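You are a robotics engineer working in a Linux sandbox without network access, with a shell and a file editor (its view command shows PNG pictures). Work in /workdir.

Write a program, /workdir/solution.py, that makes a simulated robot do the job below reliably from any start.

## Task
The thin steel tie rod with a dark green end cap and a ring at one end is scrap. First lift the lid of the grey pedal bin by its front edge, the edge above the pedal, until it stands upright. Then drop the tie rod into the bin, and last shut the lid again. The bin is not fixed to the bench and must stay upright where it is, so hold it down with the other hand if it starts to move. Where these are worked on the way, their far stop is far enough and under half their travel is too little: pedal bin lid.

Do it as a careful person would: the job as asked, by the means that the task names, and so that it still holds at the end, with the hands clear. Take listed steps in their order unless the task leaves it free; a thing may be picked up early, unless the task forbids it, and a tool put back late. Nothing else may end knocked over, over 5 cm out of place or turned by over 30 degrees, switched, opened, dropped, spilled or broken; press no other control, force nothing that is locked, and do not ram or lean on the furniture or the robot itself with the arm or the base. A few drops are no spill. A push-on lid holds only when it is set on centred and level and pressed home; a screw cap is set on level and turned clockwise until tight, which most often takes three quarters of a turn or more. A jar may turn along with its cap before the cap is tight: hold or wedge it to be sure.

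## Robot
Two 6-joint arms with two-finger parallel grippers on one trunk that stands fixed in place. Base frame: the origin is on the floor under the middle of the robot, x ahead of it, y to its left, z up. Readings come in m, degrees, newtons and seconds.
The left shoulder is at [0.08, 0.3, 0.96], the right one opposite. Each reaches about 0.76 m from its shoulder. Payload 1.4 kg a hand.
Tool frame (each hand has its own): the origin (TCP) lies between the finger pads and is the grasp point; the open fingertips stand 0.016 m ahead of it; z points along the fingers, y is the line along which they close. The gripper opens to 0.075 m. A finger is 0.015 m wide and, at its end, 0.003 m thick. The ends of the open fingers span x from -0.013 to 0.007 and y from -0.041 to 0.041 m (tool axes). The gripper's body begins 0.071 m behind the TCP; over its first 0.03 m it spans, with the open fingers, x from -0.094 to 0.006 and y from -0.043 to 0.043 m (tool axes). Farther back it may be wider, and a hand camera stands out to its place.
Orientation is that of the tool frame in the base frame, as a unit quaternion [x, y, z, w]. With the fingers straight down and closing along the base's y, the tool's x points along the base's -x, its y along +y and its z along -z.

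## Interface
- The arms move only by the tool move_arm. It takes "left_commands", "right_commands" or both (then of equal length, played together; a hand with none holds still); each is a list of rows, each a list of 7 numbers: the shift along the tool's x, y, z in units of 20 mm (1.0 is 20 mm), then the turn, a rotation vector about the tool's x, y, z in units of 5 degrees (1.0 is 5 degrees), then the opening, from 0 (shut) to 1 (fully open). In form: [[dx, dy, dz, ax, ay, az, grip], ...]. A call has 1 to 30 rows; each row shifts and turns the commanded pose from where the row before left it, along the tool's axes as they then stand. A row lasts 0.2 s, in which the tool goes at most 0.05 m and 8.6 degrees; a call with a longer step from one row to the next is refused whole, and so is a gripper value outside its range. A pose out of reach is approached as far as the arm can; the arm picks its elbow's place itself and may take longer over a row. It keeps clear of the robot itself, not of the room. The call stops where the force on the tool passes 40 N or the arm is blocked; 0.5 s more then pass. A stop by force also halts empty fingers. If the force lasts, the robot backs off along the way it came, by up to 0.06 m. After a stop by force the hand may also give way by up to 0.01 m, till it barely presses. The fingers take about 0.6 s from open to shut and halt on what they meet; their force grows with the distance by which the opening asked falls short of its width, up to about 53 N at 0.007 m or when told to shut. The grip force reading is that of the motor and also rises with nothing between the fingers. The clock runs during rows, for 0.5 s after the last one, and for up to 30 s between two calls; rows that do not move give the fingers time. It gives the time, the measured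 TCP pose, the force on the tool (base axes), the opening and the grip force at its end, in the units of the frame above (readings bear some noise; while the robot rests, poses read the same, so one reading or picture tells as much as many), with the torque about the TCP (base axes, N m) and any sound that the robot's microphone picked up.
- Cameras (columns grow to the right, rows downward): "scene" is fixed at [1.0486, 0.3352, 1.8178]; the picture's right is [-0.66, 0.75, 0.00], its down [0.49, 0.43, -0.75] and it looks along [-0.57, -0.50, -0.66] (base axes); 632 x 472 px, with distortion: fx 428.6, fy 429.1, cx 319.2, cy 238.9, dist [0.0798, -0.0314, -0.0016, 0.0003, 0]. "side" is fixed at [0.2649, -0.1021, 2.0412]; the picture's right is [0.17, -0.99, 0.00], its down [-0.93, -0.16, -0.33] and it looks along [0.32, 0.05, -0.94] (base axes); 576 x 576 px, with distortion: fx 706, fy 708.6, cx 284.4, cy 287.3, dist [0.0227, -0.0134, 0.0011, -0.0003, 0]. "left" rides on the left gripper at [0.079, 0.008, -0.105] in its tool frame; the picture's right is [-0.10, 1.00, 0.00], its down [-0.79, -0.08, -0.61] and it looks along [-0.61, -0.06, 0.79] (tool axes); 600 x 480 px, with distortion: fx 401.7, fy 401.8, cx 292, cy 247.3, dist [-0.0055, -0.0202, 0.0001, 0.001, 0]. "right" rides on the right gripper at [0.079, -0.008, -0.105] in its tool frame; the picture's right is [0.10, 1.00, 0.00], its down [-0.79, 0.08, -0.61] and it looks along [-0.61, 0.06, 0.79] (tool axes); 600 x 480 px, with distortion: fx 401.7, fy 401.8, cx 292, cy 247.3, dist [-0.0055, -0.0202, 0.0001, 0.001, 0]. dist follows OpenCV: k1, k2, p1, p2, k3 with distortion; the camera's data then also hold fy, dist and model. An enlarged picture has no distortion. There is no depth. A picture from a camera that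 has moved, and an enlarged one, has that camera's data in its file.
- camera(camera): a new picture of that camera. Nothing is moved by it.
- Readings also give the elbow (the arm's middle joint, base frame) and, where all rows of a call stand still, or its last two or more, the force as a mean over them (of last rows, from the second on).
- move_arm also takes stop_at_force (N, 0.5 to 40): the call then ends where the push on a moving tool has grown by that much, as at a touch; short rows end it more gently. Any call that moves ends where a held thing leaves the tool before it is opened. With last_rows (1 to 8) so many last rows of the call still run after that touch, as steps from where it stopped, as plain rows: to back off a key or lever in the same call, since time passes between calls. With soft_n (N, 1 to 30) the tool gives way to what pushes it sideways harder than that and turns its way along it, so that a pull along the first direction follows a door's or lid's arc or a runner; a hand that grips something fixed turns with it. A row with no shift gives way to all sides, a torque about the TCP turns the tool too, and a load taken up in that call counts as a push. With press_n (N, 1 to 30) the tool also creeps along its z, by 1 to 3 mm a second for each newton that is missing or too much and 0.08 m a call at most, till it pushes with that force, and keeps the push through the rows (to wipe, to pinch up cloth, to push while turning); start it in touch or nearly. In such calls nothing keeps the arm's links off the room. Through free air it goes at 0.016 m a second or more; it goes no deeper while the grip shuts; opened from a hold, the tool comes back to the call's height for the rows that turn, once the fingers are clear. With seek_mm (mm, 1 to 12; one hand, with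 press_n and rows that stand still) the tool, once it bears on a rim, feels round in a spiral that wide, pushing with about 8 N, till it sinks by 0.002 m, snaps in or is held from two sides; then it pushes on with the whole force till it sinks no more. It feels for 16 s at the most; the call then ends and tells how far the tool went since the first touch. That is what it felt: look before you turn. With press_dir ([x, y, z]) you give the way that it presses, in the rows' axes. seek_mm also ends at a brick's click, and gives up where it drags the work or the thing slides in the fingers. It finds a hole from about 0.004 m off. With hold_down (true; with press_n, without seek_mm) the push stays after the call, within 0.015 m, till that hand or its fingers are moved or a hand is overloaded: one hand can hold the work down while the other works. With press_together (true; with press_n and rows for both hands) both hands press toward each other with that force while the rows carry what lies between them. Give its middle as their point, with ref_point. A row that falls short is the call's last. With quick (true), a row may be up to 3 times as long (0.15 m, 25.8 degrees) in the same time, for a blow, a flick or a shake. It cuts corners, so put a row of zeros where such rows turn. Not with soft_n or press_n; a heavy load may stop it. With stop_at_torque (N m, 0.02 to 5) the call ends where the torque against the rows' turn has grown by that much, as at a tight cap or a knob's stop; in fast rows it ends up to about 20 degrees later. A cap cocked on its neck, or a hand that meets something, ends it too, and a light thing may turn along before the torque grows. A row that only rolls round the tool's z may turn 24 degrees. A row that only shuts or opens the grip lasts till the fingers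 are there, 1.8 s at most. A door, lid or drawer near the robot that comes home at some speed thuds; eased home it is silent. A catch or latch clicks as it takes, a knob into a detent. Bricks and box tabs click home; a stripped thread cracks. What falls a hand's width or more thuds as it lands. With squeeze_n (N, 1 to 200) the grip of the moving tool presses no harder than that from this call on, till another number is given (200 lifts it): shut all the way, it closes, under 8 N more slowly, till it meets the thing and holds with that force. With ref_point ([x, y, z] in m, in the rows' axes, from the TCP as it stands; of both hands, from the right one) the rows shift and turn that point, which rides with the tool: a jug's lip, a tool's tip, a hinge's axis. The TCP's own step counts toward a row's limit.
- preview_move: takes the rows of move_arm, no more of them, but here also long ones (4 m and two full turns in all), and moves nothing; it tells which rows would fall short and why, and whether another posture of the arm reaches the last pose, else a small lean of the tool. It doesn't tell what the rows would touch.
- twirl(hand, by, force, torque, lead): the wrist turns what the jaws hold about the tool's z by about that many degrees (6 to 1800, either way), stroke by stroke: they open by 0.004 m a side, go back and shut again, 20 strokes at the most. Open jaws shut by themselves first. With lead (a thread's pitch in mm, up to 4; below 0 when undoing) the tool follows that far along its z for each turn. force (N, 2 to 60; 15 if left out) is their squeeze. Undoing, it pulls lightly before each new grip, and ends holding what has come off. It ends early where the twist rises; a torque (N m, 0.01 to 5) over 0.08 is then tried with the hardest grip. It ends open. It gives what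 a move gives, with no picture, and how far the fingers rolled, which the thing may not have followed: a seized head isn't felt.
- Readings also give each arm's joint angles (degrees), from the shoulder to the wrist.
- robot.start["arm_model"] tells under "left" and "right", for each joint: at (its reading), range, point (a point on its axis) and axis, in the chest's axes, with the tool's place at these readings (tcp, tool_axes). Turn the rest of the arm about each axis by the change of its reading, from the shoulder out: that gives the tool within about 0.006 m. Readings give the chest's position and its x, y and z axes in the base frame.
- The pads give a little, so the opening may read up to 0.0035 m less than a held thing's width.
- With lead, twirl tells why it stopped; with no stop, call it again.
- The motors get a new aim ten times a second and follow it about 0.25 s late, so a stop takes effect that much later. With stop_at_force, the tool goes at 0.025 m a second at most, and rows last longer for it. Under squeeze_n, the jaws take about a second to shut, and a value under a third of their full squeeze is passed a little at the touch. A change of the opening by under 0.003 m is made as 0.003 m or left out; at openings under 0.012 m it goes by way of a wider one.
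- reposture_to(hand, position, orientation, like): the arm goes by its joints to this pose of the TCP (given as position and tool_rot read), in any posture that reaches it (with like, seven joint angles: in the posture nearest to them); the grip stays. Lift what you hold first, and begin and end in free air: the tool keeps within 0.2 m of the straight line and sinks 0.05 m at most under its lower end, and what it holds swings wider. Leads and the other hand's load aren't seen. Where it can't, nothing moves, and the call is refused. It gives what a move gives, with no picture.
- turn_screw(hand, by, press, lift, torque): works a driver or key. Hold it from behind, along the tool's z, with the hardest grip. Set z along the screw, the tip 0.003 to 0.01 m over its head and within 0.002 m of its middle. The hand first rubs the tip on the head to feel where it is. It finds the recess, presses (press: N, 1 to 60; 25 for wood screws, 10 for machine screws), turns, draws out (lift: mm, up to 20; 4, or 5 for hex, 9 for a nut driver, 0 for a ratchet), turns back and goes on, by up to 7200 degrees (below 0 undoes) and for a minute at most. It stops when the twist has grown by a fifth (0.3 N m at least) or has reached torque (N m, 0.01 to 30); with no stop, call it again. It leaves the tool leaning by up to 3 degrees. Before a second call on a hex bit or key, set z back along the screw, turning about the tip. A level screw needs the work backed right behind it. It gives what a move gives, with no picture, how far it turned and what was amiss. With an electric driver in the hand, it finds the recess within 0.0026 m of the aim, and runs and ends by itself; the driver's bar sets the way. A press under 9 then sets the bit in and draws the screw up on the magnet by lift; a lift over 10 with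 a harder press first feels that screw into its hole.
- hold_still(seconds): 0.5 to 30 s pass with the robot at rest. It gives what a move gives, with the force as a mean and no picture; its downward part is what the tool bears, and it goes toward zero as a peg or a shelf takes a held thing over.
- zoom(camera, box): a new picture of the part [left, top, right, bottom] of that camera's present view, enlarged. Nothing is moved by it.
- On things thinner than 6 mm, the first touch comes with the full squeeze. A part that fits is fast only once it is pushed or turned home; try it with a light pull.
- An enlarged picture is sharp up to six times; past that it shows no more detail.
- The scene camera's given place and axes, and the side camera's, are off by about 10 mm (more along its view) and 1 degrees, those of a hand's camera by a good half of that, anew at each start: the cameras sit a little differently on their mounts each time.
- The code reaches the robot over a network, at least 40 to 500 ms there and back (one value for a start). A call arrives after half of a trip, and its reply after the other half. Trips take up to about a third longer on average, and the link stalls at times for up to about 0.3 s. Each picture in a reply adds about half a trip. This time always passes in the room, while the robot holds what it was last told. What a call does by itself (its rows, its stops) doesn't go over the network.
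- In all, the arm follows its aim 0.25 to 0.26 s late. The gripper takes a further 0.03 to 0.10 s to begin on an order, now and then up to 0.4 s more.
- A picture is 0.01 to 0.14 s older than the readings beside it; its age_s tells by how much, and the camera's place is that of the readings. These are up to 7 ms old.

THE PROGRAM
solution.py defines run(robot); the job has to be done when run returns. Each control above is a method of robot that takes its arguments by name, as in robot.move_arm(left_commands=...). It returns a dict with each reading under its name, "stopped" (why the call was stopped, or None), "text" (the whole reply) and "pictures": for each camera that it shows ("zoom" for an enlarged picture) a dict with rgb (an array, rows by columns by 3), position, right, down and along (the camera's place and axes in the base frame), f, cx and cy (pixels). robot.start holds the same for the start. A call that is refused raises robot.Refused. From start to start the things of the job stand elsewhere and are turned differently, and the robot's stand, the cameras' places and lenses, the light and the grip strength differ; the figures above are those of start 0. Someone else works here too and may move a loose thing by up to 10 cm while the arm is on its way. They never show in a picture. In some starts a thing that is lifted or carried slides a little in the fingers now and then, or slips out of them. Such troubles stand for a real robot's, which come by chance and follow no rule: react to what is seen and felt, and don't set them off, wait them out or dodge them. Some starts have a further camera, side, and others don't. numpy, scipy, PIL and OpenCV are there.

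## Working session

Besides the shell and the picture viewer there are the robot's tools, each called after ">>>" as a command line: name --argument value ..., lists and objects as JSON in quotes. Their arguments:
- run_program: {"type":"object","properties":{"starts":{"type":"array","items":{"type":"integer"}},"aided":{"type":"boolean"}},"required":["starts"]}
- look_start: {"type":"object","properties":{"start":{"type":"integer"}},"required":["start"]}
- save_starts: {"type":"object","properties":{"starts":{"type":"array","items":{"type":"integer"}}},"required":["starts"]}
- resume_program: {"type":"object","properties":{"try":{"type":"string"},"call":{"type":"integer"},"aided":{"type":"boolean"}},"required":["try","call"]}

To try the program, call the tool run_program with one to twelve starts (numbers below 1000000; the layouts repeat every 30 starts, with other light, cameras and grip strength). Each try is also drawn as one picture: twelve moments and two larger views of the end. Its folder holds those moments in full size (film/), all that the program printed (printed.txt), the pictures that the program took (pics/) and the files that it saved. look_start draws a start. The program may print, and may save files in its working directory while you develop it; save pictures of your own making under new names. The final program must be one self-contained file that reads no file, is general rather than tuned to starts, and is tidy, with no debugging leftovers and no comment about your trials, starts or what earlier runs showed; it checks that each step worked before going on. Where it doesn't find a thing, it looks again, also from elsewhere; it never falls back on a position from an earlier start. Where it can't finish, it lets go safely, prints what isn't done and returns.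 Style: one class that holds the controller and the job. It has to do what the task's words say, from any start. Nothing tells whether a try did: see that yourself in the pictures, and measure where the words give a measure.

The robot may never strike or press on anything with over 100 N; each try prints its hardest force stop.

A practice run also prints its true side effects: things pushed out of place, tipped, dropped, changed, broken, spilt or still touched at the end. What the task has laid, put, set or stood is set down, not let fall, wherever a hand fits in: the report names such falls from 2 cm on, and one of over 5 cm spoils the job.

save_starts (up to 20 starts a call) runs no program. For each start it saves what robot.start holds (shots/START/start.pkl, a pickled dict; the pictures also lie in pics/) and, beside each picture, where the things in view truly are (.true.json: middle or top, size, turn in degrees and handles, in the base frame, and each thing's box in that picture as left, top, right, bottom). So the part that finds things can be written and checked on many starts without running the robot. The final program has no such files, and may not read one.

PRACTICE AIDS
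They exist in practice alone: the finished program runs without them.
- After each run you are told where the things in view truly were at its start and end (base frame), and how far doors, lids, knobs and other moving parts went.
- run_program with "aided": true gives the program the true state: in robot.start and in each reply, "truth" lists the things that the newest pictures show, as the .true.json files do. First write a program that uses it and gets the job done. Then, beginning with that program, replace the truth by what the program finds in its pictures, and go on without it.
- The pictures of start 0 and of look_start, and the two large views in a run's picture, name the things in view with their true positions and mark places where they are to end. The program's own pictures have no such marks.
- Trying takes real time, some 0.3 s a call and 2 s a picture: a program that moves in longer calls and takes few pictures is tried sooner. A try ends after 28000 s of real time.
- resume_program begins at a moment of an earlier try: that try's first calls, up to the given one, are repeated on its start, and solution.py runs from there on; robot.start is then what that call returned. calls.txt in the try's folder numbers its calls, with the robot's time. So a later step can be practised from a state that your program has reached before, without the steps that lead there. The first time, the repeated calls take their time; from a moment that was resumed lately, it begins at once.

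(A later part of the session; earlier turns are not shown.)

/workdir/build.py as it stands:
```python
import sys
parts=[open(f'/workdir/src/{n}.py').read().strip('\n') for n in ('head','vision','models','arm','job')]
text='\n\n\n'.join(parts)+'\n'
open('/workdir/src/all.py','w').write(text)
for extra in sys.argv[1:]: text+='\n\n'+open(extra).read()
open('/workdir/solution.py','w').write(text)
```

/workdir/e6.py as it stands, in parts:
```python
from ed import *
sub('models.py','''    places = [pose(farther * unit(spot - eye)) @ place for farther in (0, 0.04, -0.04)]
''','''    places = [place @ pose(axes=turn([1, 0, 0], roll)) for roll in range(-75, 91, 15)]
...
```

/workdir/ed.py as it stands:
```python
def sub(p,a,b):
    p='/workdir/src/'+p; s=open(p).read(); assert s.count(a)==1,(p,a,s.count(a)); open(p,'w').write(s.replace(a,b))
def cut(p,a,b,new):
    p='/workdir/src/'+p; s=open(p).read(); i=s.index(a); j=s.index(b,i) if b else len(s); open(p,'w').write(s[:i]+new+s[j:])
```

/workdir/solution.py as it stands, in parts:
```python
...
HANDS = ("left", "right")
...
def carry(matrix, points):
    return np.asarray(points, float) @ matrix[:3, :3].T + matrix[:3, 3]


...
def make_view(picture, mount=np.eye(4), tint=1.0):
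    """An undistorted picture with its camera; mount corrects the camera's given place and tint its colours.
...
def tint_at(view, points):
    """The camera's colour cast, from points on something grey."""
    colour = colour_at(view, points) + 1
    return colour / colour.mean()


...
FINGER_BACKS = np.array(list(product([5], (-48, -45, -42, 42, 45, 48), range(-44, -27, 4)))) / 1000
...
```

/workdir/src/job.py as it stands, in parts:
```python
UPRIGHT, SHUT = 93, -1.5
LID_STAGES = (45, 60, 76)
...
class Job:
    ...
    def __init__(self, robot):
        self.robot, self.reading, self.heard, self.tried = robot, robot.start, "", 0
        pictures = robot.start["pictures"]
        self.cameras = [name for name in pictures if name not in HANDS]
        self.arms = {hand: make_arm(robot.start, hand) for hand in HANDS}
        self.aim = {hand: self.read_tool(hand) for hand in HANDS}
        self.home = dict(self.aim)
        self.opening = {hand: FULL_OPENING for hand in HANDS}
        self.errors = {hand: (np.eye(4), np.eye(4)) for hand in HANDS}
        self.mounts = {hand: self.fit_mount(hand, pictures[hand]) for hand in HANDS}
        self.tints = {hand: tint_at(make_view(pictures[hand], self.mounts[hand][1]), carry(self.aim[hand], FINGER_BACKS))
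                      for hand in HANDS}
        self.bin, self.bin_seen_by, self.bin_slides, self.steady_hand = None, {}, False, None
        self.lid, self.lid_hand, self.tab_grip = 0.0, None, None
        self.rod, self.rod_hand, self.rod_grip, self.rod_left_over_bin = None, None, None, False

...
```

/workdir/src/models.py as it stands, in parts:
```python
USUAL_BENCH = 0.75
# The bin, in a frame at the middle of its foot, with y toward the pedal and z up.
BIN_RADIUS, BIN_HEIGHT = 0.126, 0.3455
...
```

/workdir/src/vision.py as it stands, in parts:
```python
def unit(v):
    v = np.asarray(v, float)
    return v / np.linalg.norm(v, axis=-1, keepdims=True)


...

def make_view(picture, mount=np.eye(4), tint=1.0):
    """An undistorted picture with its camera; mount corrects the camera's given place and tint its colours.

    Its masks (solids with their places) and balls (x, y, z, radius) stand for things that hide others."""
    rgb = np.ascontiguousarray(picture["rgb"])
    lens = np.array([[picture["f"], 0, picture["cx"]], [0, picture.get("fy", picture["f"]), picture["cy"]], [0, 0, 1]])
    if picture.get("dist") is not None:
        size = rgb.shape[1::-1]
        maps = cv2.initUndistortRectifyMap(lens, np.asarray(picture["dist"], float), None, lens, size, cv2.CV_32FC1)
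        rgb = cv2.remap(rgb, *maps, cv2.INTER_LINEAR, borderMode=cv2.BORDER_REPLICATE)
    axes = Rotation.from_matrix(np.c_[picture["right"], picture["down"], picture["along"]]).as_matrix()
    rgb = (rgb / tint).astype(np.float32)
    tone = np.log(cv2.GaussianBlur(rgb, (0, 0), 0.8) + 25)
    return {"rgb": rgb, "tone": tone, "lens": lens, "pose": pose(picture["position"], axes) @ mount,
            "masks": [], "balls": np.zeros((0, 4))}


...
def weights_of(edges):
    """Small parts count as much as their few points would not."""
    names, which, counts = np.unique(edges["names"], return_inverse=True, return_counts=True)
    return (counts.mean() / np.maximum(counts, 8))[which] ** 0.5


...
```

```bash
cd /workdir && python3 - <<'E'
from ed import *
sub('job.py','''        self.tints = {hand: tint_at(make_view(pictures[hand], self.mounts[hand][1]), carry(self.aim[hand], FINGER_BACKS))
                      for hand in HANDS}
''','''        views = {hand: make_view(pictures[hand], self.mounts[hand][1]) for hand in HANDS}
        self.tints = {hand: tint_at(views[hand], carry(self.aim[hand], FINGER_BACKS)) for hand in HANDS}
''')
E
python3 build.py && awk 'length>120{print FNR": "length}' solution.py; wc solution.py; python3 - <<'E'
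import ast,re,collections
src=open('/workdir/solution.py').read(); t=ast.parse(src)
names=collections.Counter(re.findall(r'\w+',src))
defs=[n.name for n in ast.walk(t) if isinstance(n,(ast.FunctionDef,ast.ClassDef))]
defs+=[x.id for n in t.body if isinstance(n,ast.Assign) for x in ast.walk(n.targets[0]) if isinstance(x,ast.Name)]
defs+=[a.asname or a.name for n in t.body if isinstance(n,(ast.Import,ast.ImportFrom)) for a in n.names]
print('unused',[d for d in defs if names[d]<2]); print('classes',[n.name for n in ast.walk(t) if isinstance(n,ast.ClassDef)])
attrs=collections.Counter((n.attr,type(n.ctx).__name__) for n in ast.walk(t) if isinstance(n,ast.Attribute) and isinstance(n.value,ast.Name) and n.value.id=='self')
print('write-only',[a for a,c in attrs if c=='Store' and (a,'Load') not in attrs])
for f in [n for n in ast.walk(t) if isinstance(n,ast.FunctionDef)]:
    loads={x.id for x in ast.walk(f) if isinstance(x,ast.Name) and isinstance(x.ctx,ast.Load)}
    un=[x.id for x in ast.walk(f) if isinstance(x,ast.Name) and isinstance(x.ctx,ast.Store) and x.id not in loads and x.id!='_']+[a.arg for a in f.args.args if a.arg not in loads and a.arg!='self']
    if un: print(f.name,un)
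E
grep -n -E "open\(|imread|imwrite|pickle|truth|print\(|trial|start [0-9]" solution.py; grep -n "#" solution.py; sed -n 1,22p solution.py
```

```text
 1192  7193 59939 solution.py
unused ['__init__']
classes ['Job']
write-only []
weights_of ['names']
1173:                print(f"{step.__name__}: {trouble}")
1188:        print("Not done: " + "; ".join(undone) if undone else "The tie rod is in the bin and the lid is shut.")
275:# The bin, in a frame at the middle of its foot, with y toward the pedal and z up.
289:# One open finger in the tool frame: its outline as the hand's camera sees it, and its solid.
385:# The tie rod, in a frame at the middle of its cap, with x toward its tip. The cap slides along it.
472:# Balls that cover the gripper's body and its camera (tool frame; x, y, z, radius), and those of one shut finger.
609:    # Readings
639:    # Room to move
674:    # Motion
759:    # Pictures
796:    # The bin
892:    # The lid
920:        # The arm's own reading places the bin better than a far camera does.
981:    # The rod
1124:    # The steps
"""Lift the pedal bin's lid by its front edge, drop the tie rod into the bin and shut the lid again.

Things are found by fitting models of their shapes to the edges in the pictures: roughly with the fixed cameras,
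then closely with the camera of the hand that takes them. Poses are 4 x 4 matrices, in metres; angles are in degrees.
"""
from itertools import product

import cv2
import numpy as np
from scipy.sparse.csgraph import dijkstra
from scipy.spatial import ConvexHull
from scipy.spatial.distance import cdist
from scipy.spatial.transform import Rotation

HANDS = ("left", "right")


def unit(v):
    v = np.asarray(v, float)
    return v / np.linalg.norm(v, axis=-1, keepdims=True)
```

```bash
cd /workdir && grep -n "^def dark_green" solution.py && sed -n '/^def dark_green/,/^# Balls/p' solution.py && sed -n '/^class Job/,/# Readings/p' solution.py
```

```text
405:def dark_green(view, points):
def dark_green(view, points):
    """From 0 to 1, how much the picture has the cap's colour at these points, given in rows and columns."""
    pixels, depth = project(view, points)
    red, green, blue = sample(view["rgb"], pixels).transpose(2, 0, 1)
    hue = np.clip((np.minimum(green, blue) - red) / (green + red + 20) / 0.12 - 0.1, 0, 1)
    return hue * np.clip((135 - green) / 35, 0, 1) * (within(view, pixels) & (depth > 0.02))


def cap_spots(view, bench):
    """Points on the bench where a dark green spot of the cap's size shows, the clearest first."""
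    x, y = np.meshgrid(np.arange(0.15, 1, 0.002), np.arange(-0.8, 0.8, 0.002))
    grid = np.dstack([x, y, np.full_like(x, bench + CAP_RADIUS)])
    likeness = dark_green(view, grid)
    contrast = cv2.GaussianBlur(likeness, (0, 0), 4) - 1.5 * cv2.GaussianBlur(likeness, (0, 0), 16)
    peaks = (contrast > 0.15) & (contrast == cv2.dilate(contrast, np.ones((21, 21), np.uint8)))
    return grid[peaks][np.argsort(-contrast[peaks])]


def fit_rod(view, spot):
    """The rod whose cap shows at about that spot in a close picture: its place, its cap's slide, what was seen."""
    eye = view["pose"][:3, 3]
    pixels_per_mm = view["lens"][0, 0] / project(view, spot)[1] / 1000
    field = edge_field(view, 2 * pixels_per_mm)

    def score(guess):
        edges = outline(view, rod_parts(*guess), 4 * pixels_per_mm)
        return field_score(view, field, edges["points"][None], edges["normals"])[0] if len(edges["points"]) else 0

    places = [pose(spot, turn([0, 0, 1], angle)) for angle in range(0, 360, 5)]
    place, slide = max(product(places, range(0, CAP_TRAVEL + 1, 16)), key=score)
    places = [place @ pose(axes=turn([1, 0, 0], roll)) for roll in (0, 45, 90, 135)]
    place, slide = max(product(places, [slide]), key=score)
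    places = [pose(farther * unit(spot - eye)) @ place for farther in (0, 0.04, -0.04)]
    fits = [fit(view, lambda place, more: rod_parts(place, slide + more), place, place[:3, 3],
                [0.006, 0.006, 0.012, 2, 3, 4, 5]) for place in places]
    place, change, seen = max(fits, key=lambda result: result[2].get("all", 0))
    ray = place[:3, 3] - eye
    return pose(eye + ray * (spot - eye)[2] / ray[2], upright(place)[:3, :3]), slide + change, seen


def cap_likeness(view, spot):
    """How much greener the picture is at the spot than round it."""
    inside, around = (dark_green(view, spot + circle(radius, 0)[None]).mean() for radius in (0.008, 0.032))
    return inside - 2 * around


def chance_edges(view, place, slide):
    """How well the shaft seems to show a little beside its place, as it would anywhere on a ribbed thing."""
    beside = [outline(view, rod_parts(place @ pose([0, aside, 0]), slide)) for aside in (-0.014, -0.008, 0.008, 0.014)]
    trusts = [match_edges(view, edges, 1.5)[1][edges["names"] == "shaft"].mean()
              for edges in beside if "shaft" in edges["names"]]
    return np.mean(trusts) if trusts else 1.0


def search_rod(view, near, radius):
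    """The place of the rod's cap within that radius, with x along the longer bare end of the shaft, or None."""
    spots = sorted(cap_spots(view, near[2] - CAP_RADIUS), key=lambda spot: np.linalg.norm(spot - near))
    spots = [spot for spot in spots if np.linalg.norm(spot - near) < radius and cap_likeness(view, spot) > 0.35]
    for spot in spots[:3]:
        place, slide, seen = fit_rod(view, spot)
        shaft = seen.get("shaft", 0) - chance_edges(view, place, slide)
        cues = shaft, seen.get("cap", 0), cap_likeness(view, place[:3, 3])
        if min(cues) > 0.25 and np.mean(cues) > 0.58:
            return place @ pose(axes=turn([0, 0, 1], 180 * (slide > CAP_TRAVEL / 2)))
    return None


# Balls that cover the gripper's body and its camera (tool frame; x, y, z, radius), and those of one shut finger.
class Job:
    """Drives both arms and does the job. A step that goes wrong raises RuntimeError and is tried again."""

    def __init__(self, robot):
        self.robot, self.reading, self.heard, self.tried = robot, robot.start, "", 0
        pictures = robot.start["pictures"]
        self.cameras = [name for name in pictures if name not in HANDS]
        self.arms = {hand: make_arm(robot.start, hand) for hand in HANDS}
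        self.aim = {hand: self.read_tool(hand) for hand in HANDS}
        self.home = dict(self.aim)
        self.opening = {hand: FULL_OPENING for hand in HANDS}
        self.errors = {hand: (np.eye(4), np.eye(4)) for hand in HANDS}
        self.mounts = {hand: self.fit_mount(hand, pictures[hand]) for hand in HANDS}
        views = {hand: make_view(pictures[hand], self.mounts[hand][1]) for hand in HANDS}
        self.tints = {hand: tint_at(views[hand], carry(self.aim[hand], FINGER_BACKS)) for hand in HANDS}
        self.bin, self.bin_seen_by, self.bin_slides, self.steady_hand = None, {}, False, None
        self.lid, self.lid_hand, self.tab_grip = 0.0, None, None
        self.rod, self.rod_hand, self.rod_grip, self.rod_left_over_bin = None, None, None, False

    # Readings
```

```bash
cd /workdir && python3 - <<'E'
from ed import *
sub('vision.py','names, which, counts = np.unique','_, which, counts = np.unique')
sub('vision.py','def unit(v):','# Geometry\n\ndef unit(v):')
sub('vision.py','def make_view(','# Fitting shapes to pictures\n\ndef make_view(')
sub('models.py','USUAL_BENCH = 0.75\n# The bin','# The things and how to find them\n\nUSUAL_BENCH = 0.75\n\n# The bin')
sub('arm.py','# Balls that cover','# The arms and their ways\n\n# Balls that cover')
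sub('job.py','UPRIGHT, SHUT = 93','# The job\n\nUPRIGHT, SHUT = 93')
E
python3 build.py && python3 -c "import ast;ast.parse(open('solution.py').read())" && awk 'length>120' solution.py; cp solution.py final_candidate.py; md5sum solution.py
```

```text
34674997fafe9a525f29f73856788dd4  solution.py
```

>>> run_program --starts '[150,151,152,153,154,155,156,157,158,159,160,161]'

```text
start 150: the program ran to its end; ended at 123 s after 66 calls; force stops 0; side effects: none; picture: runs/020_start150/film.png
truly, at the start (base frame, m): pedal bin lid middle [0.6, -0.199, 1.113], turned to -0.0 degrees (shut 0.0, open 94.0); handle tie rod middle [0.572, 0.043, 0.764], turned -90.0 degrees; pedal bin middle [0.6, -0.2, 0.922], turned -180.0 degrees; tie rod end cap middle [0.545, 0.043, 0.764], slid to 0.0002 (shut 0.0, open 0.08); pedal middle [0.6, -0.05, 0.789], turned to -0.0 degrees (shut 0.0, open 6.0); wok handle middle [0.822, 0.33, 0.811], turned -74.0 degrees
truly, at the end (base frame, m): pedal bin lid middle [0.601, -0.199, 1.113], turned to -0.0 degrees (shut 0.0, open 94.0); handle tie rod middle [0.622, -0.23, 0.788], turned -136.0 degrees; pedal bin middle [0.601, -0.2, 0.922], turned 180.0 degrees; tie rod end cap middle [0.603, -0.211, 0.788], slid to -0.0 (shut 0.0, open 0.08); pedal middle [0.602, -0.05, 0.789], turned to -0.0 degrees (shut 0.0, open 6.0); wok handle middle [0.822, 0.33, 0.811], turned -74.0 degrees; nut middle [0.828, 0.245, 0.815], turned 16.0 degrees
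truly, parts that move: pedal bin lid turns from 0 (shut) to 94 (open) degrees: -0 at the start, -0 to 92.3 on the way, -0 at the end; tie rod end cap slides from 0 (shut) to 80 (open) mm: 0.2 at the start, -0 to 0.4 on the way, -0 at the end; pedal turns from 0 (shut) to 6 (open) degrees: -0 at the start, -0 to -0 on the way, -0 at the end
The tie rod is in the bin and the lid is shut.

start 151: the program ran to its end; ended at 145 s after 65 calls; force stops 0; side effects: none; picture: runs/020_start151/film.png
truly, at the start (base frame, m): pedal bin lid middle [0.55, -0.149, 1.113], turned to -0.0 degrees (shut 0.0, open 94.0); handle tie rod middle [0.522, 0.093, 0.764], turned -90.0 degrees; pedal bin middle [0.55, -0.15, 0.922], turned -180.0 degrees; tie rod end cap middle [0.495, 0.093, 0.764], slid to 0.0002 (shut 0.0, open 0.08); pedal middle [0.55, 0.0, 0.789], turned to -0.0 degrees (shut 0.0, open 6.0); wok handle middle [0.772, 0.38, 0.811], turned -74.0 degrees; eye bolt middle [0.739, -0.238, 0.77], turned -90.0 degrees
truly, at the end (base frame, m): pedal bin lid middle [0.55, -0.149, 1.113], turned to -0.0 degrees (shut 0.0, open 94.0); handle tie rod middle [0.568, -0.167, 0.79], turned -138.0 degrees; pedal bin middle [0.55, -0.15, 0.922], turned 180.0 degrees; tie rod end cap middle [0.568, -0.167, 0.79], slid to 0.027 (shut 0.0, open 0.08); pedal middle [0.55, 0.0, 0.789], turned to -0.0 degrees (shut 0.0, open 6.0); nut middle [0.778, 0.295, 0.815], turned 16.0 degrees; wok handle middle [0.772, 0.38, 0.811], turned -74.0 degrees; screw middle [0.813, 0.299, 0.818], turned 15.0 degrees
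truly, parts that move: pedal bin lid turns from 0 (shut) to 94 (open) degrees: -0 at the start, -0 to 93.3 on the way, -0 at the end; tie rod end cap slides from 0 (shut) to 80 (open) mm: 0.2 at the start, -0 to 27 on the way, 27 at the end; pedal turns from 0 (shut) to 6 (open) degrees: -0 at the start, -0 to -0 on the way, -0 at the end
The tie rod is in the bin and the lid is shut.

start 152: the program ran to its end; ended at 165 s after 67 calls; force stops 0; side effects: none; picture: runs/020_start152/film.png
truly, at the start (base frame, m): pedal bin lid middle [0.6, -0.149, 1.113], turned to -0.0 degrees (shut 0.0, open 94.0); handle tie rod middle [0.572, 0.093, 0.764], turned -90.0 degrees; pedal bin middle [0.6, -0.15, 0.922], turned -180.0 degrees; tie rod end cap middle [0.545, 0.093, 0.764], slid to 0.0002 (shut 0.0, open 0.08); pedal middle [0.6, 0.0, 0.789], turned to -0.0 degrees (shut 0.0, open 6.0); wok handle middle [0.822, 0.38, 0.811], turned -74.0 degrees
truly, at the end (base frame, m): pedal bin lid middle [0.601, -0.149, 1.113], turned to -0.0 degrees (shut 0.0, open 94.0); handle tie rod middle [0.635, -0.171, 0.788], turned -148.0 degrees; pedal bin middle [0.601, -0.15, 0.922], turned 180.0 degrees; pedal middle [0.601, 0.0, 0.789], turned to -0.0 degrees (shut 0.0, open 6.0); tie rod end cap middle [0.63, -0.163, 0.788], slid to 0.0179 (shut 0.0, open 0.08); nut middle [0.828, 0.295, 0.815], turned 16.0 degrees; wok handle middle [0.822, 0.38, 0.811], turned -74.0 degrees
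truly, parts that move: pedal bin lid turns from 0 (shut) to 94 (open) degrees: -0 at the start, -0 to 91.5 on the way, -0 at the end; tie rod end cap slides from 0 (shut) to 80 (open) mm: 0.2 at the start, -0 to 17.9 on the way, 17.9 at the end; pedal turns from 0 (shut) to 6 (open) degrees: -0 at the start, -0 to -0 on the way, -0 at the end
The tie rod is in the bin and the lid is shut.

start 153: the program ran to its end; ended at 128 s after 66 calls; force stops 0; side effects: none; picture: runs/020_start153/film.png
truly, at the start (base frame, m): pedal bin lid middle [0.6, -0.199, 1.113], turned to -0.0 degrees (shut 0.0, open 94.0); handle tie rod middle [0.572, 0.043, 0.764], turned -90.0 degrees; pedal bin middle [0.6, -0.2, 0.922], turned -180.0 degrees; tie rod end cap middle [0.545, 0.043, 0.764], slid to 0.0002 (shut 0.0, open 0.08); pedal middle [0.6, -0.05, 0.789], turned to -0.0 degrees (shut 0.0, open 6.0); wok handle middle [0.822, 0.33, 0.811], turned -74.0 degrees
truly, at the end (base frame, m): pedal bin lid middle [0.601, -0.199, 1.113], turned to -0.0 degrees (shut 0.0, open 94.0); handle tie rod middle [0.621, -0.225, 0.788], turned -135.0 degrees; pedal bin middle [0.601, -0.2, 0.922], turned 180.0 degrees; tie rod end cap middle [0.602, -0.206, 0.788], slid to -0.0 (shut 0.0, open 0.08); pedal middle [0.601, -0.05, 0.789], turned to -0.0 degrees (shut 0.0, open 6.0); wok handle middle [0.822, 0.33, 0.811], turned -74.0 degrees; nut middle [0.828, 0.245, 0.815], turned 16.0 degrees
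truly, parts that move: pedal bin lid turns from 0 (shut) to 94 (open) degrees: -0 at the start, -0 to 92.8 on the way, -0 at the end; tie rod end cap slides from 0 (shut) to 80 (open) mm: 0.2 at the start, -0 to 0.2 on the way, -0 at the end; pedal turns from 0 (shut) to 6 (open) degrees: -0 at the start, -0 to -0 on the way, -0 at the end
The tie rod is in the bin and the lid is shut.

start 154: the program ran to its end; ended at 140 s after 68 calls; force stops 0; side effects: none; picture: runs/020_start154/film.png
truly, at the start (base frame, m): pedal bin lid middle [0.55, -0.149, 1.113], turned to -0.0 degrees (shut 0.0, open 94.0); handle tie rod middle [0.522, 0.093, 0.764], turned -90.0 degrees; pedal bin middle [0.55, -0.15, 0.922], turned -180.0 degrees; tie rod end cap middle [0.495, 0.093, 0.764], slid to 0.0002 (shut 0.0, open 0.08); pedal middle [0.55, 0.0, 0.789], turned to -0.0 degrees (shut 0.0, open 6.0); wok handle middle [0.772, 0.38, 0.811], turned -74.0 degrees
truly, at the end (base frame, m): pedal bin lid middle [0.552, -0.151, 1.113], turned to -0.0 degrees (shut 0.0, open 94.0); handle tie rod middle [0.563, -0.178, 0.79], turned -132.0 degrees; pedal bin middle [0.552, -0.152, 0.922], turned -179.0 degrees; tie rod end cap middle [0.562, -0.178, 0.79], slid to 0.0269 (shut 0.0, open 0.08); pedal middle [0.549, -0.002, 0.789], turned to -0.0 degrees (shut 0.0, open 6.0); nut middle [0.778, 0.295, 0.815], turned 16.0 degrees; wok handle middle [0.772, 0.38, 0.811], turned -74.0 degrees; nut middle [0.796, 0.295, 0.803], turned 16.0 degrees; screw middle [0.813, 0.299, 0.818], turned 15.0 degrees
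truly, parts that move: pedal bin lid turns from 0 (shut) to 94 (open) degrees: -0 at the start, -0 to 91.7 on the way, -0 at the end; tie rod end cap slides from 0 (shut) to 80 (open) mm: 0.2 at the start, -0 to 26.9 on the way, 26.9 at the end; pedal turns from 0 (shut) to 6 (open) degrees: -0 at the start, -0 to -0 on the way, -0 at the end
The tie rod is in the bin and the lid is shut.

start 155: the program ran to its end; ended at 143 s after 69 calls; force stops 0; side effects: none; picture: runs/020_start155/film.png
truly, at the start (base frame, m): pedal bin lid middle [0.6, -0.149, 1.113], turned to -0.0 degrees (shut 0.0, open 94.0); handle tie rod middle [0.572, 0.093, 0.764], turned -90.0 degrees; pedal bin middle [0.6, -0.15, 0.922], turned -180.0 degrees; tie rod end cap middle [0.545, 0.093, 0.764], slid to 0.0002 (shut 0.0, open 0.08); pedal middle [0.6, 0.0, 0.789], turned to -0.0 degrees (shut 0.0, open 6.0); eye bolt middle [0.789, -0.238, 0.77], turned -90.0 degrees; eye bolt middle [0.788, -0.188, 0.796], turned -90.0 degrees; eye bolt middle [0.807, -0.205, 0.77], turned -90.0 degrees; wok handle middle [0.822, 0.38, 0.811], turned -74.0 degrees
truly, at the end (base frame, m): pedal bin lid middle [0.602, -0.152, 1.113], turned to -0.0 degrees (shut 0.0, open 94.0); handle tie rod middle [0.634, -0.173, 0.788], turned -138.0 degrees; pedal bin middle [0.602, -0.153, 0.922], turned -179.0 degrees; tie rod end cap middle [0.627, -0.164, 0.788], slid to 0.0158 (shut 0.0, open 0.08); pedal middle [0.598, -0.003, 0.789], turned to -0.0 degrees (shut 0.0, open 6.0); nut middle [0.828, 0.295, 0.815], turned 16.0 degrees; wok handle middle [0.822, 0.38, 0.811], turned -74.0 degrees
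truly, parts that move: pedal bin lid turns from 0 (shut) to 94 (open) degrees: -0 at the start, -0 to 91.6 on the way, -0 at the end; tie rod end cap slides from 0 (shut) to 80 (open) mm: 0.2 at the start, -0 to 15.8 on the way, 15.8 at the end; pedal turns from 0 (shut) to 6 (open) degrees: -0 at the start, -0 to -0 on the way, -0 at the end
The tie rod is in the bin and the lid is shut.

start 156: the program ran to its end; ended at 153 s after 68 calls; force stops 0; side effects: none; picture: runs/020_start156/film.png
truly, at the start (base frame, m): pedal bin lid middle [0.6, -0.199, 1.113], turned to -0.0 degrees (shut 0.0, open 94.0); handle tie rod middle [0.572, 0.043, 0.764], turned -90.0 degrees; pedal bin middle [0.6, -0.2, 0.922], turned -180.0 degrees; tie rod end cap middle [0.545, 0.043, 0.764], slid to 0.0002 (shut 0.0, open 0.08); pedal middle [0.6, -0.05, 0.789], turned to -0.0 degrees (shut 0.0, open 6.0); wok handle middle [0.822, 0.33, 0.811], turned -74.0 degrees
truly, at the end (base frame, m): pedal bin lid middle [0.6, -0.199, 1.113], turned to -0.0 degrees (shut 0.0, open 94.0); handle tie rod middle [0.621, -0.235, 0.788], turned -143.0 degrees; pedal bin middle [0.6, -0.2, 0.922], turned 179.0 degrees; tie rod end cap middle [0.608, -0.219, 0.788], slid to 0.0059 (shut 0.0, open 0.08); pedal middle [0.602, -0.05, 0.789], turned to -0.0 degrees (shut 0.0, open 6.0); wok handle middle [0.822, 0.33, 0.811], turned -74.0 degrees; nut middle [0.828, 0.245, 0.815], turned 16.0 degrees
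truly, parts that move: pedal bin lid turns from 0 (shut) to 94 (open) degrees: -0 at the start, -0 to 93.4 on the way, -0 at the end; tie rod end cap slides from 0 (shut) to 80 (open) mm: 0.2 at the start, -0 to 5.9 on the way, 5.9 at the end; pedal turns from 0 (shut) to 6 (open) degrees: -0 at the start, -0 to -0 on the way, -0 at the end
The tie rod is in the bin and the lid is shut.

start 157: the program ran to its end; ended at 147 s after 67 calls; force stops 0; side effects: none; picture: runs/020_start157/film.png
truly, at the start (base frame, m): pedal bin lid middle [0.55, -0.149, 1.113], turned to -0.0 degrees (shut 0.0, open 94.0); handle tie rod middle [0.522, 0.093, 0.764], turned -90.0 degrees; pedal bin middle [0.55, -0.15, 0.922], turned -180.0 degrees; tie rod end cap middle [0.495, 0.093, 0.764], slid to 0.0002 (shut 0.0, open 0.08); pedal middle [0.55, 0.0, 0.789], turned to -0.0 degrees (shut 0.0, open 6.0); wok handle middle [0.772, 0.38, 0.811], turned -74.0 degrees; eye bolt middle [0.739, -0.238, 0.77], turned -90.0 degrees
truly, at the end (base frame, m): pedal bin lid middle [0.551, -0.152, 1.113], turned to -0.0 degrees (shut 0.0, open 94.0); handle tie rod middle [0.559, -0.188, 0.788], turned 153.0 degrees; pedal bin middle [0.551, -0.153, 0.922], turned -178.0 degrees; tie rod end cap middle [0.563, -0.18, 0.788], slid to 0.0183 (shut 0.0, open 0.08); pedal middle [0.547, -0.003, 0.789], turned to -0.0 degrees (shut 0.0, open 6.0); nut middle [0.778, 0.295, 0.815], turned 16.0 degrees; wok handle middle [0.772, 0.38, 0.811], turned -74.0 degrees; screw middle [0.813, 0.299, 0.818], turned 15.0 degrees; eye bolt middle [0.739, -0.238, 0.77], turned -90.0 degrees
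truly, parts that move: pedal bin lid turns from 0 (shut) to 94 (open) degrees: -0 at the start, -0 to 92 on the way, -0 at the end; tie rod end cap slides from 0 (shut) to 80 (open) mm: 0.2 at the start, 0 to 18.3 on the way, 18.3 at the end; pedal turns from 0 (shut) to 6 (open) degrees: -0 at the start, -0 to -0 on the way, -0 at the end
The tie rod is in the bin and the lid is shut.

start 158: the program ran to its end; ended at 158 s after 71 calls; force stops 0; side effects: none; picture: runs/020_start158/film.png
truly, at the start (base frame, m): pedal bin lid middle [0.6, -0.149, 1.113], turned to -0.0 degrees (shut 0.0, open 94.0); handle tie rod middle [0.572, 0.093, 0.764], turned -90.0 degrees; pedal bin middle [0.6, -0.15, 0.922], turned -180.0 degrees; tie rod end cap middle [0.545, 0.093, 0.764], slid to 0.0002 (shut 0.0, open 0.08); pedal middle [0.6, 0.0, 0.789], turned to -0.0 degrees (shut 0.0, open 6.0); eye bolt middle [0.789, -0.238, 0.77], turned -90.0 degrees; eye bolt middle [0.788, -0.188, 0.796], turned -90.0 degrees; eye bolt middle [0.78, -0.155, 0.791], turned -90.0 degrees; eye bolt middle [0.807, -0.205, 0.77], turned -90.0 degrees; wok handle middle [0.822, 0.38, 0.811], turned -74.0 degrees; eye bolt middle [0.801, -0.138, 0.77], turned -90.0 degrees
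truly, at the end (base frame, m): pedal bin lid middle [0.6, -0.149, 1.113], turned to -0.0 degrees (shut 0.0, open 94.0); handle tie rod middle [0.632, -0.179, 0.788], turned -131.0 degrees; pedal bin middle [0.6, -0.15, 0.922], turned 180.0 degrees; pedal middle [0.601, 0.0, 0.789], turned to -0.0 degrees (shut 0.0, open 6.0); tie rod end cap middle [0.615, -0.164, 0.788], slid to 0.0047 (shut 0.0, open 0.08); nut middle [0.828, 0.295, 0.815], turned 16.0 degrees; wok handle middle [0.822, 0.38, 0.811], turned -74.0 degrees
truly, parts that move: pedal bin lid turns from 0 (shut) to 94 (open) degrees: -0 at the start, -0 to 91.7 on the way, -0 at the end; tie rod end cap slides from 0 (shut) to 80 (open) mm: 0.2 at the start, -0 to 4.7 on the way, 4.7 at the end; pedal turns from 0 (shut) to 6 (open) degrees: -0 at the start, -0 to -0 on the way, -0 at the end
The tie rod is in the bin and the lid is shut.

start 159: the program ran to its end; ended at 125 s after 66 calls; force stops 0; side effects: none; picture: runs/020_start159/film.png
truly, at the start (base frame, m): pedal bin lid middle [0.6, -0.199, 1.113], turned to -0.0 degrees (shut 0.0, open 94.0); handle tie rod middle [0.572, 0.043, 0.764], turned -90.0 degrees; pedal bin middle [0.6, -0.2, 0.922], turned -180.0 degrees; tie rod end cap middle [0.545, 0.043, 0.764], slid to 0.0002 (shut 0.0, open 0.08); pedal middle [0.6, -0.05, 0.789], turned to -0.0 degrees (shut 0.0, open 6.0); wok handle middle [0.822, 0.33, 0.811], turned -74.0 degrees; nut middle [0.828, 0.245, 0.815], turned 16.0 degrees
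truly, at the end (base frame, m): pedal bin lid middle [0.6, -0.199, 1.113], turned to -0.0 degrees (shut 0.0, open 94.0); handle tie rod middle [0.596, -0.215, 0.788], turned -130.0 degrees; pedal bin middle [0.6, -0.2, 0.922], turned 179.0 degrees; tie rod end cap middle [0.576, -0.197, 0.788], slid to -0.0 (shut 0.0, open 0.08); pedal middle [0.602, -0.05, 0.789], turned to -0.0 degrees (shut 0.0, open 6.0); wok handle middle [0.822, 0.33, 0.811], turned -74.0 degrees
truly, parts that move: pedal bin lid turns from 0 (shut) to 94 (open) degrees: -0 at the start, -0 to 91.9 on the way, -0 at the end; tie rod end cap slides from 0 (shut) to 80 (open) mm: 0.2 at the start, 0 to 0.2 on the way, -0 at the end; pedal turns from 0 (shut) to 6 (open) degrees: -0 at the start, -0 to -0 on the way, -0 at the end
The tie rod is in the bin and the lid is shut.

start 160: the program ran to its end; ended at 137 s after 69 calls; force stops 0; side effects: none; picture: runs/020_start160/film.png
truly, at the start (base frame, m): pedal bin lid middle [0.55, -0.149, 1.113], turned to -0.0 degrees (shut 0.0, open 94.0); handle tie rod middle [0.522, 0.093, 0.764], turned -90.0 degrees; pedal bin middle [0.55, -0.15, 0.922], turned -180.0 degrees; tie rod end cap middle [0.495, 0.093, 0.764], slid to 0.0002 (shut 0.0, open 0.08); pedal middle [0.55, 0.0, 0.789], turned to -0.0 degrees (shut 0.0, open 6.0); wok handle middle [0.772, 0.38, 0.811], turned -74.0 degrees; nut middle [0.796, 0.295, 0.803], turned 16.0 degrees
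truly, at the end (base frame, m): pedal bin lid middle [0.55, -0.149, 1.113], turned to -0.0 degrees (shut 0.0, open 94.0); handle tie rod middle [0.573, -0.175, 0.791], turned -110.0 degrees; pedal bin middle [0.55, -0.15, 0.922], turned 180.0 degrees; tie rod end cap middle [0.569, -0.173, 0.79], slid to 0.0225 (shut 0.0, open 0.08); pedal middle [0.551, 0.0, 0.789], turned to -0.0 degrees (shut 0.0, open 6.0); nut middle [0.778, 0.295, 0.815], turned 16.0 degrees; wok handle middle [0.772, 0.38, 0.811], turned -74.0 degrees
truly, parts that move: pedal bin lid turns from 0 (shut) to 94 (open) degrees: -0 at the start, -0 to 93.6 on the way, -0 at the end; tie rod end cap slides from 0 (shut) to 80 (open) mm: 0.2 at the start, -0 to 22.5 on the way, 22.5 at the end; pedal turns from 0 (shut) to 6 (open) degrees: -0 at the start, -0 to -0 on the way, -0 at the end
The tie rod is in the bin and the lid is shut.

start 161: the program ran to its end; ended at 132 s after 70 calls; force stops 0; side effects: none; picture: runs/020_start161/film.png
truly, at the start (base frame, m): pedal bin lid middle [0.6, -0.149, 1.113], turned to -0.0 degrees (shut 0.0, open 94.0); handle tie rod middle [0.572, 0.093, 0.764], turned -90.0 degrees; pedal bin middle [0.6, -0.15, 0.922], turned -180.0 degrees; tie rod end cap middle [0.545, 0.093, 0.764], slid to 0.0002 (shut 0.0, open 0.08); pedal middle [0.6, 0.0, 0.789], turned to -0.0 degrees (shut 0.0, open 6.0); eye bolt middle [0.789, -0.238, 0.77], turned -90.0 degrees; eye bolt middle [0.788, -0.188, 0.796], turned -90.0 degrees; eye bolt middle [0.78, -0.155, 0.791], turned -90.0 degrees; wok handle middle [0.822, 0.38, 0.811], turned -74.0 degrees; eye bolt middle [0.801, -0.138, 0.77], turned -90.0 degrees
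truly, at the end (base frame, m): pedal bin lid middle [0.603, -0.154, 1.113], turned to -0.0 degrees (shut 0.0, open 94.0); handle tie rod middle [0.647, -0.171, 0.788], turned -138.0 degrees; pedal bin middle [0.603, -0.155, 0.922], turned -178.0 degrees; tie rod end cap middle [0.635, -0.158, 0.788], slid to 0.0097 (shut 0.0, open 0.08); pedal middle [0.598, -0.005, 0.789], turned to -0.0 degrees (shut 0.0, open 6.0); nut middle [0.828, 0.295, 0.815], turned 16.0 degrees; wok handle middle [0.822, 0.38, 0.811], turned -74.0 degrees
truly, parts that move: pedal bin lid turns from 0 (shut) to 94 (open) degrees: -0 at the start, -0 to 92.8 on the way, -0 at the end; tie rod end cap slides from 0 (shut) to 80 (open) mm: 0.2 at the start, -0 to 9.7 on the way, 9.7 at the end; pedal turns from 0 (shut) to 6 (open) degrees: -0 at the start, -0 to -0 on the way, -0 at the end
The tie rod is in the bin and the lid is shut.
```

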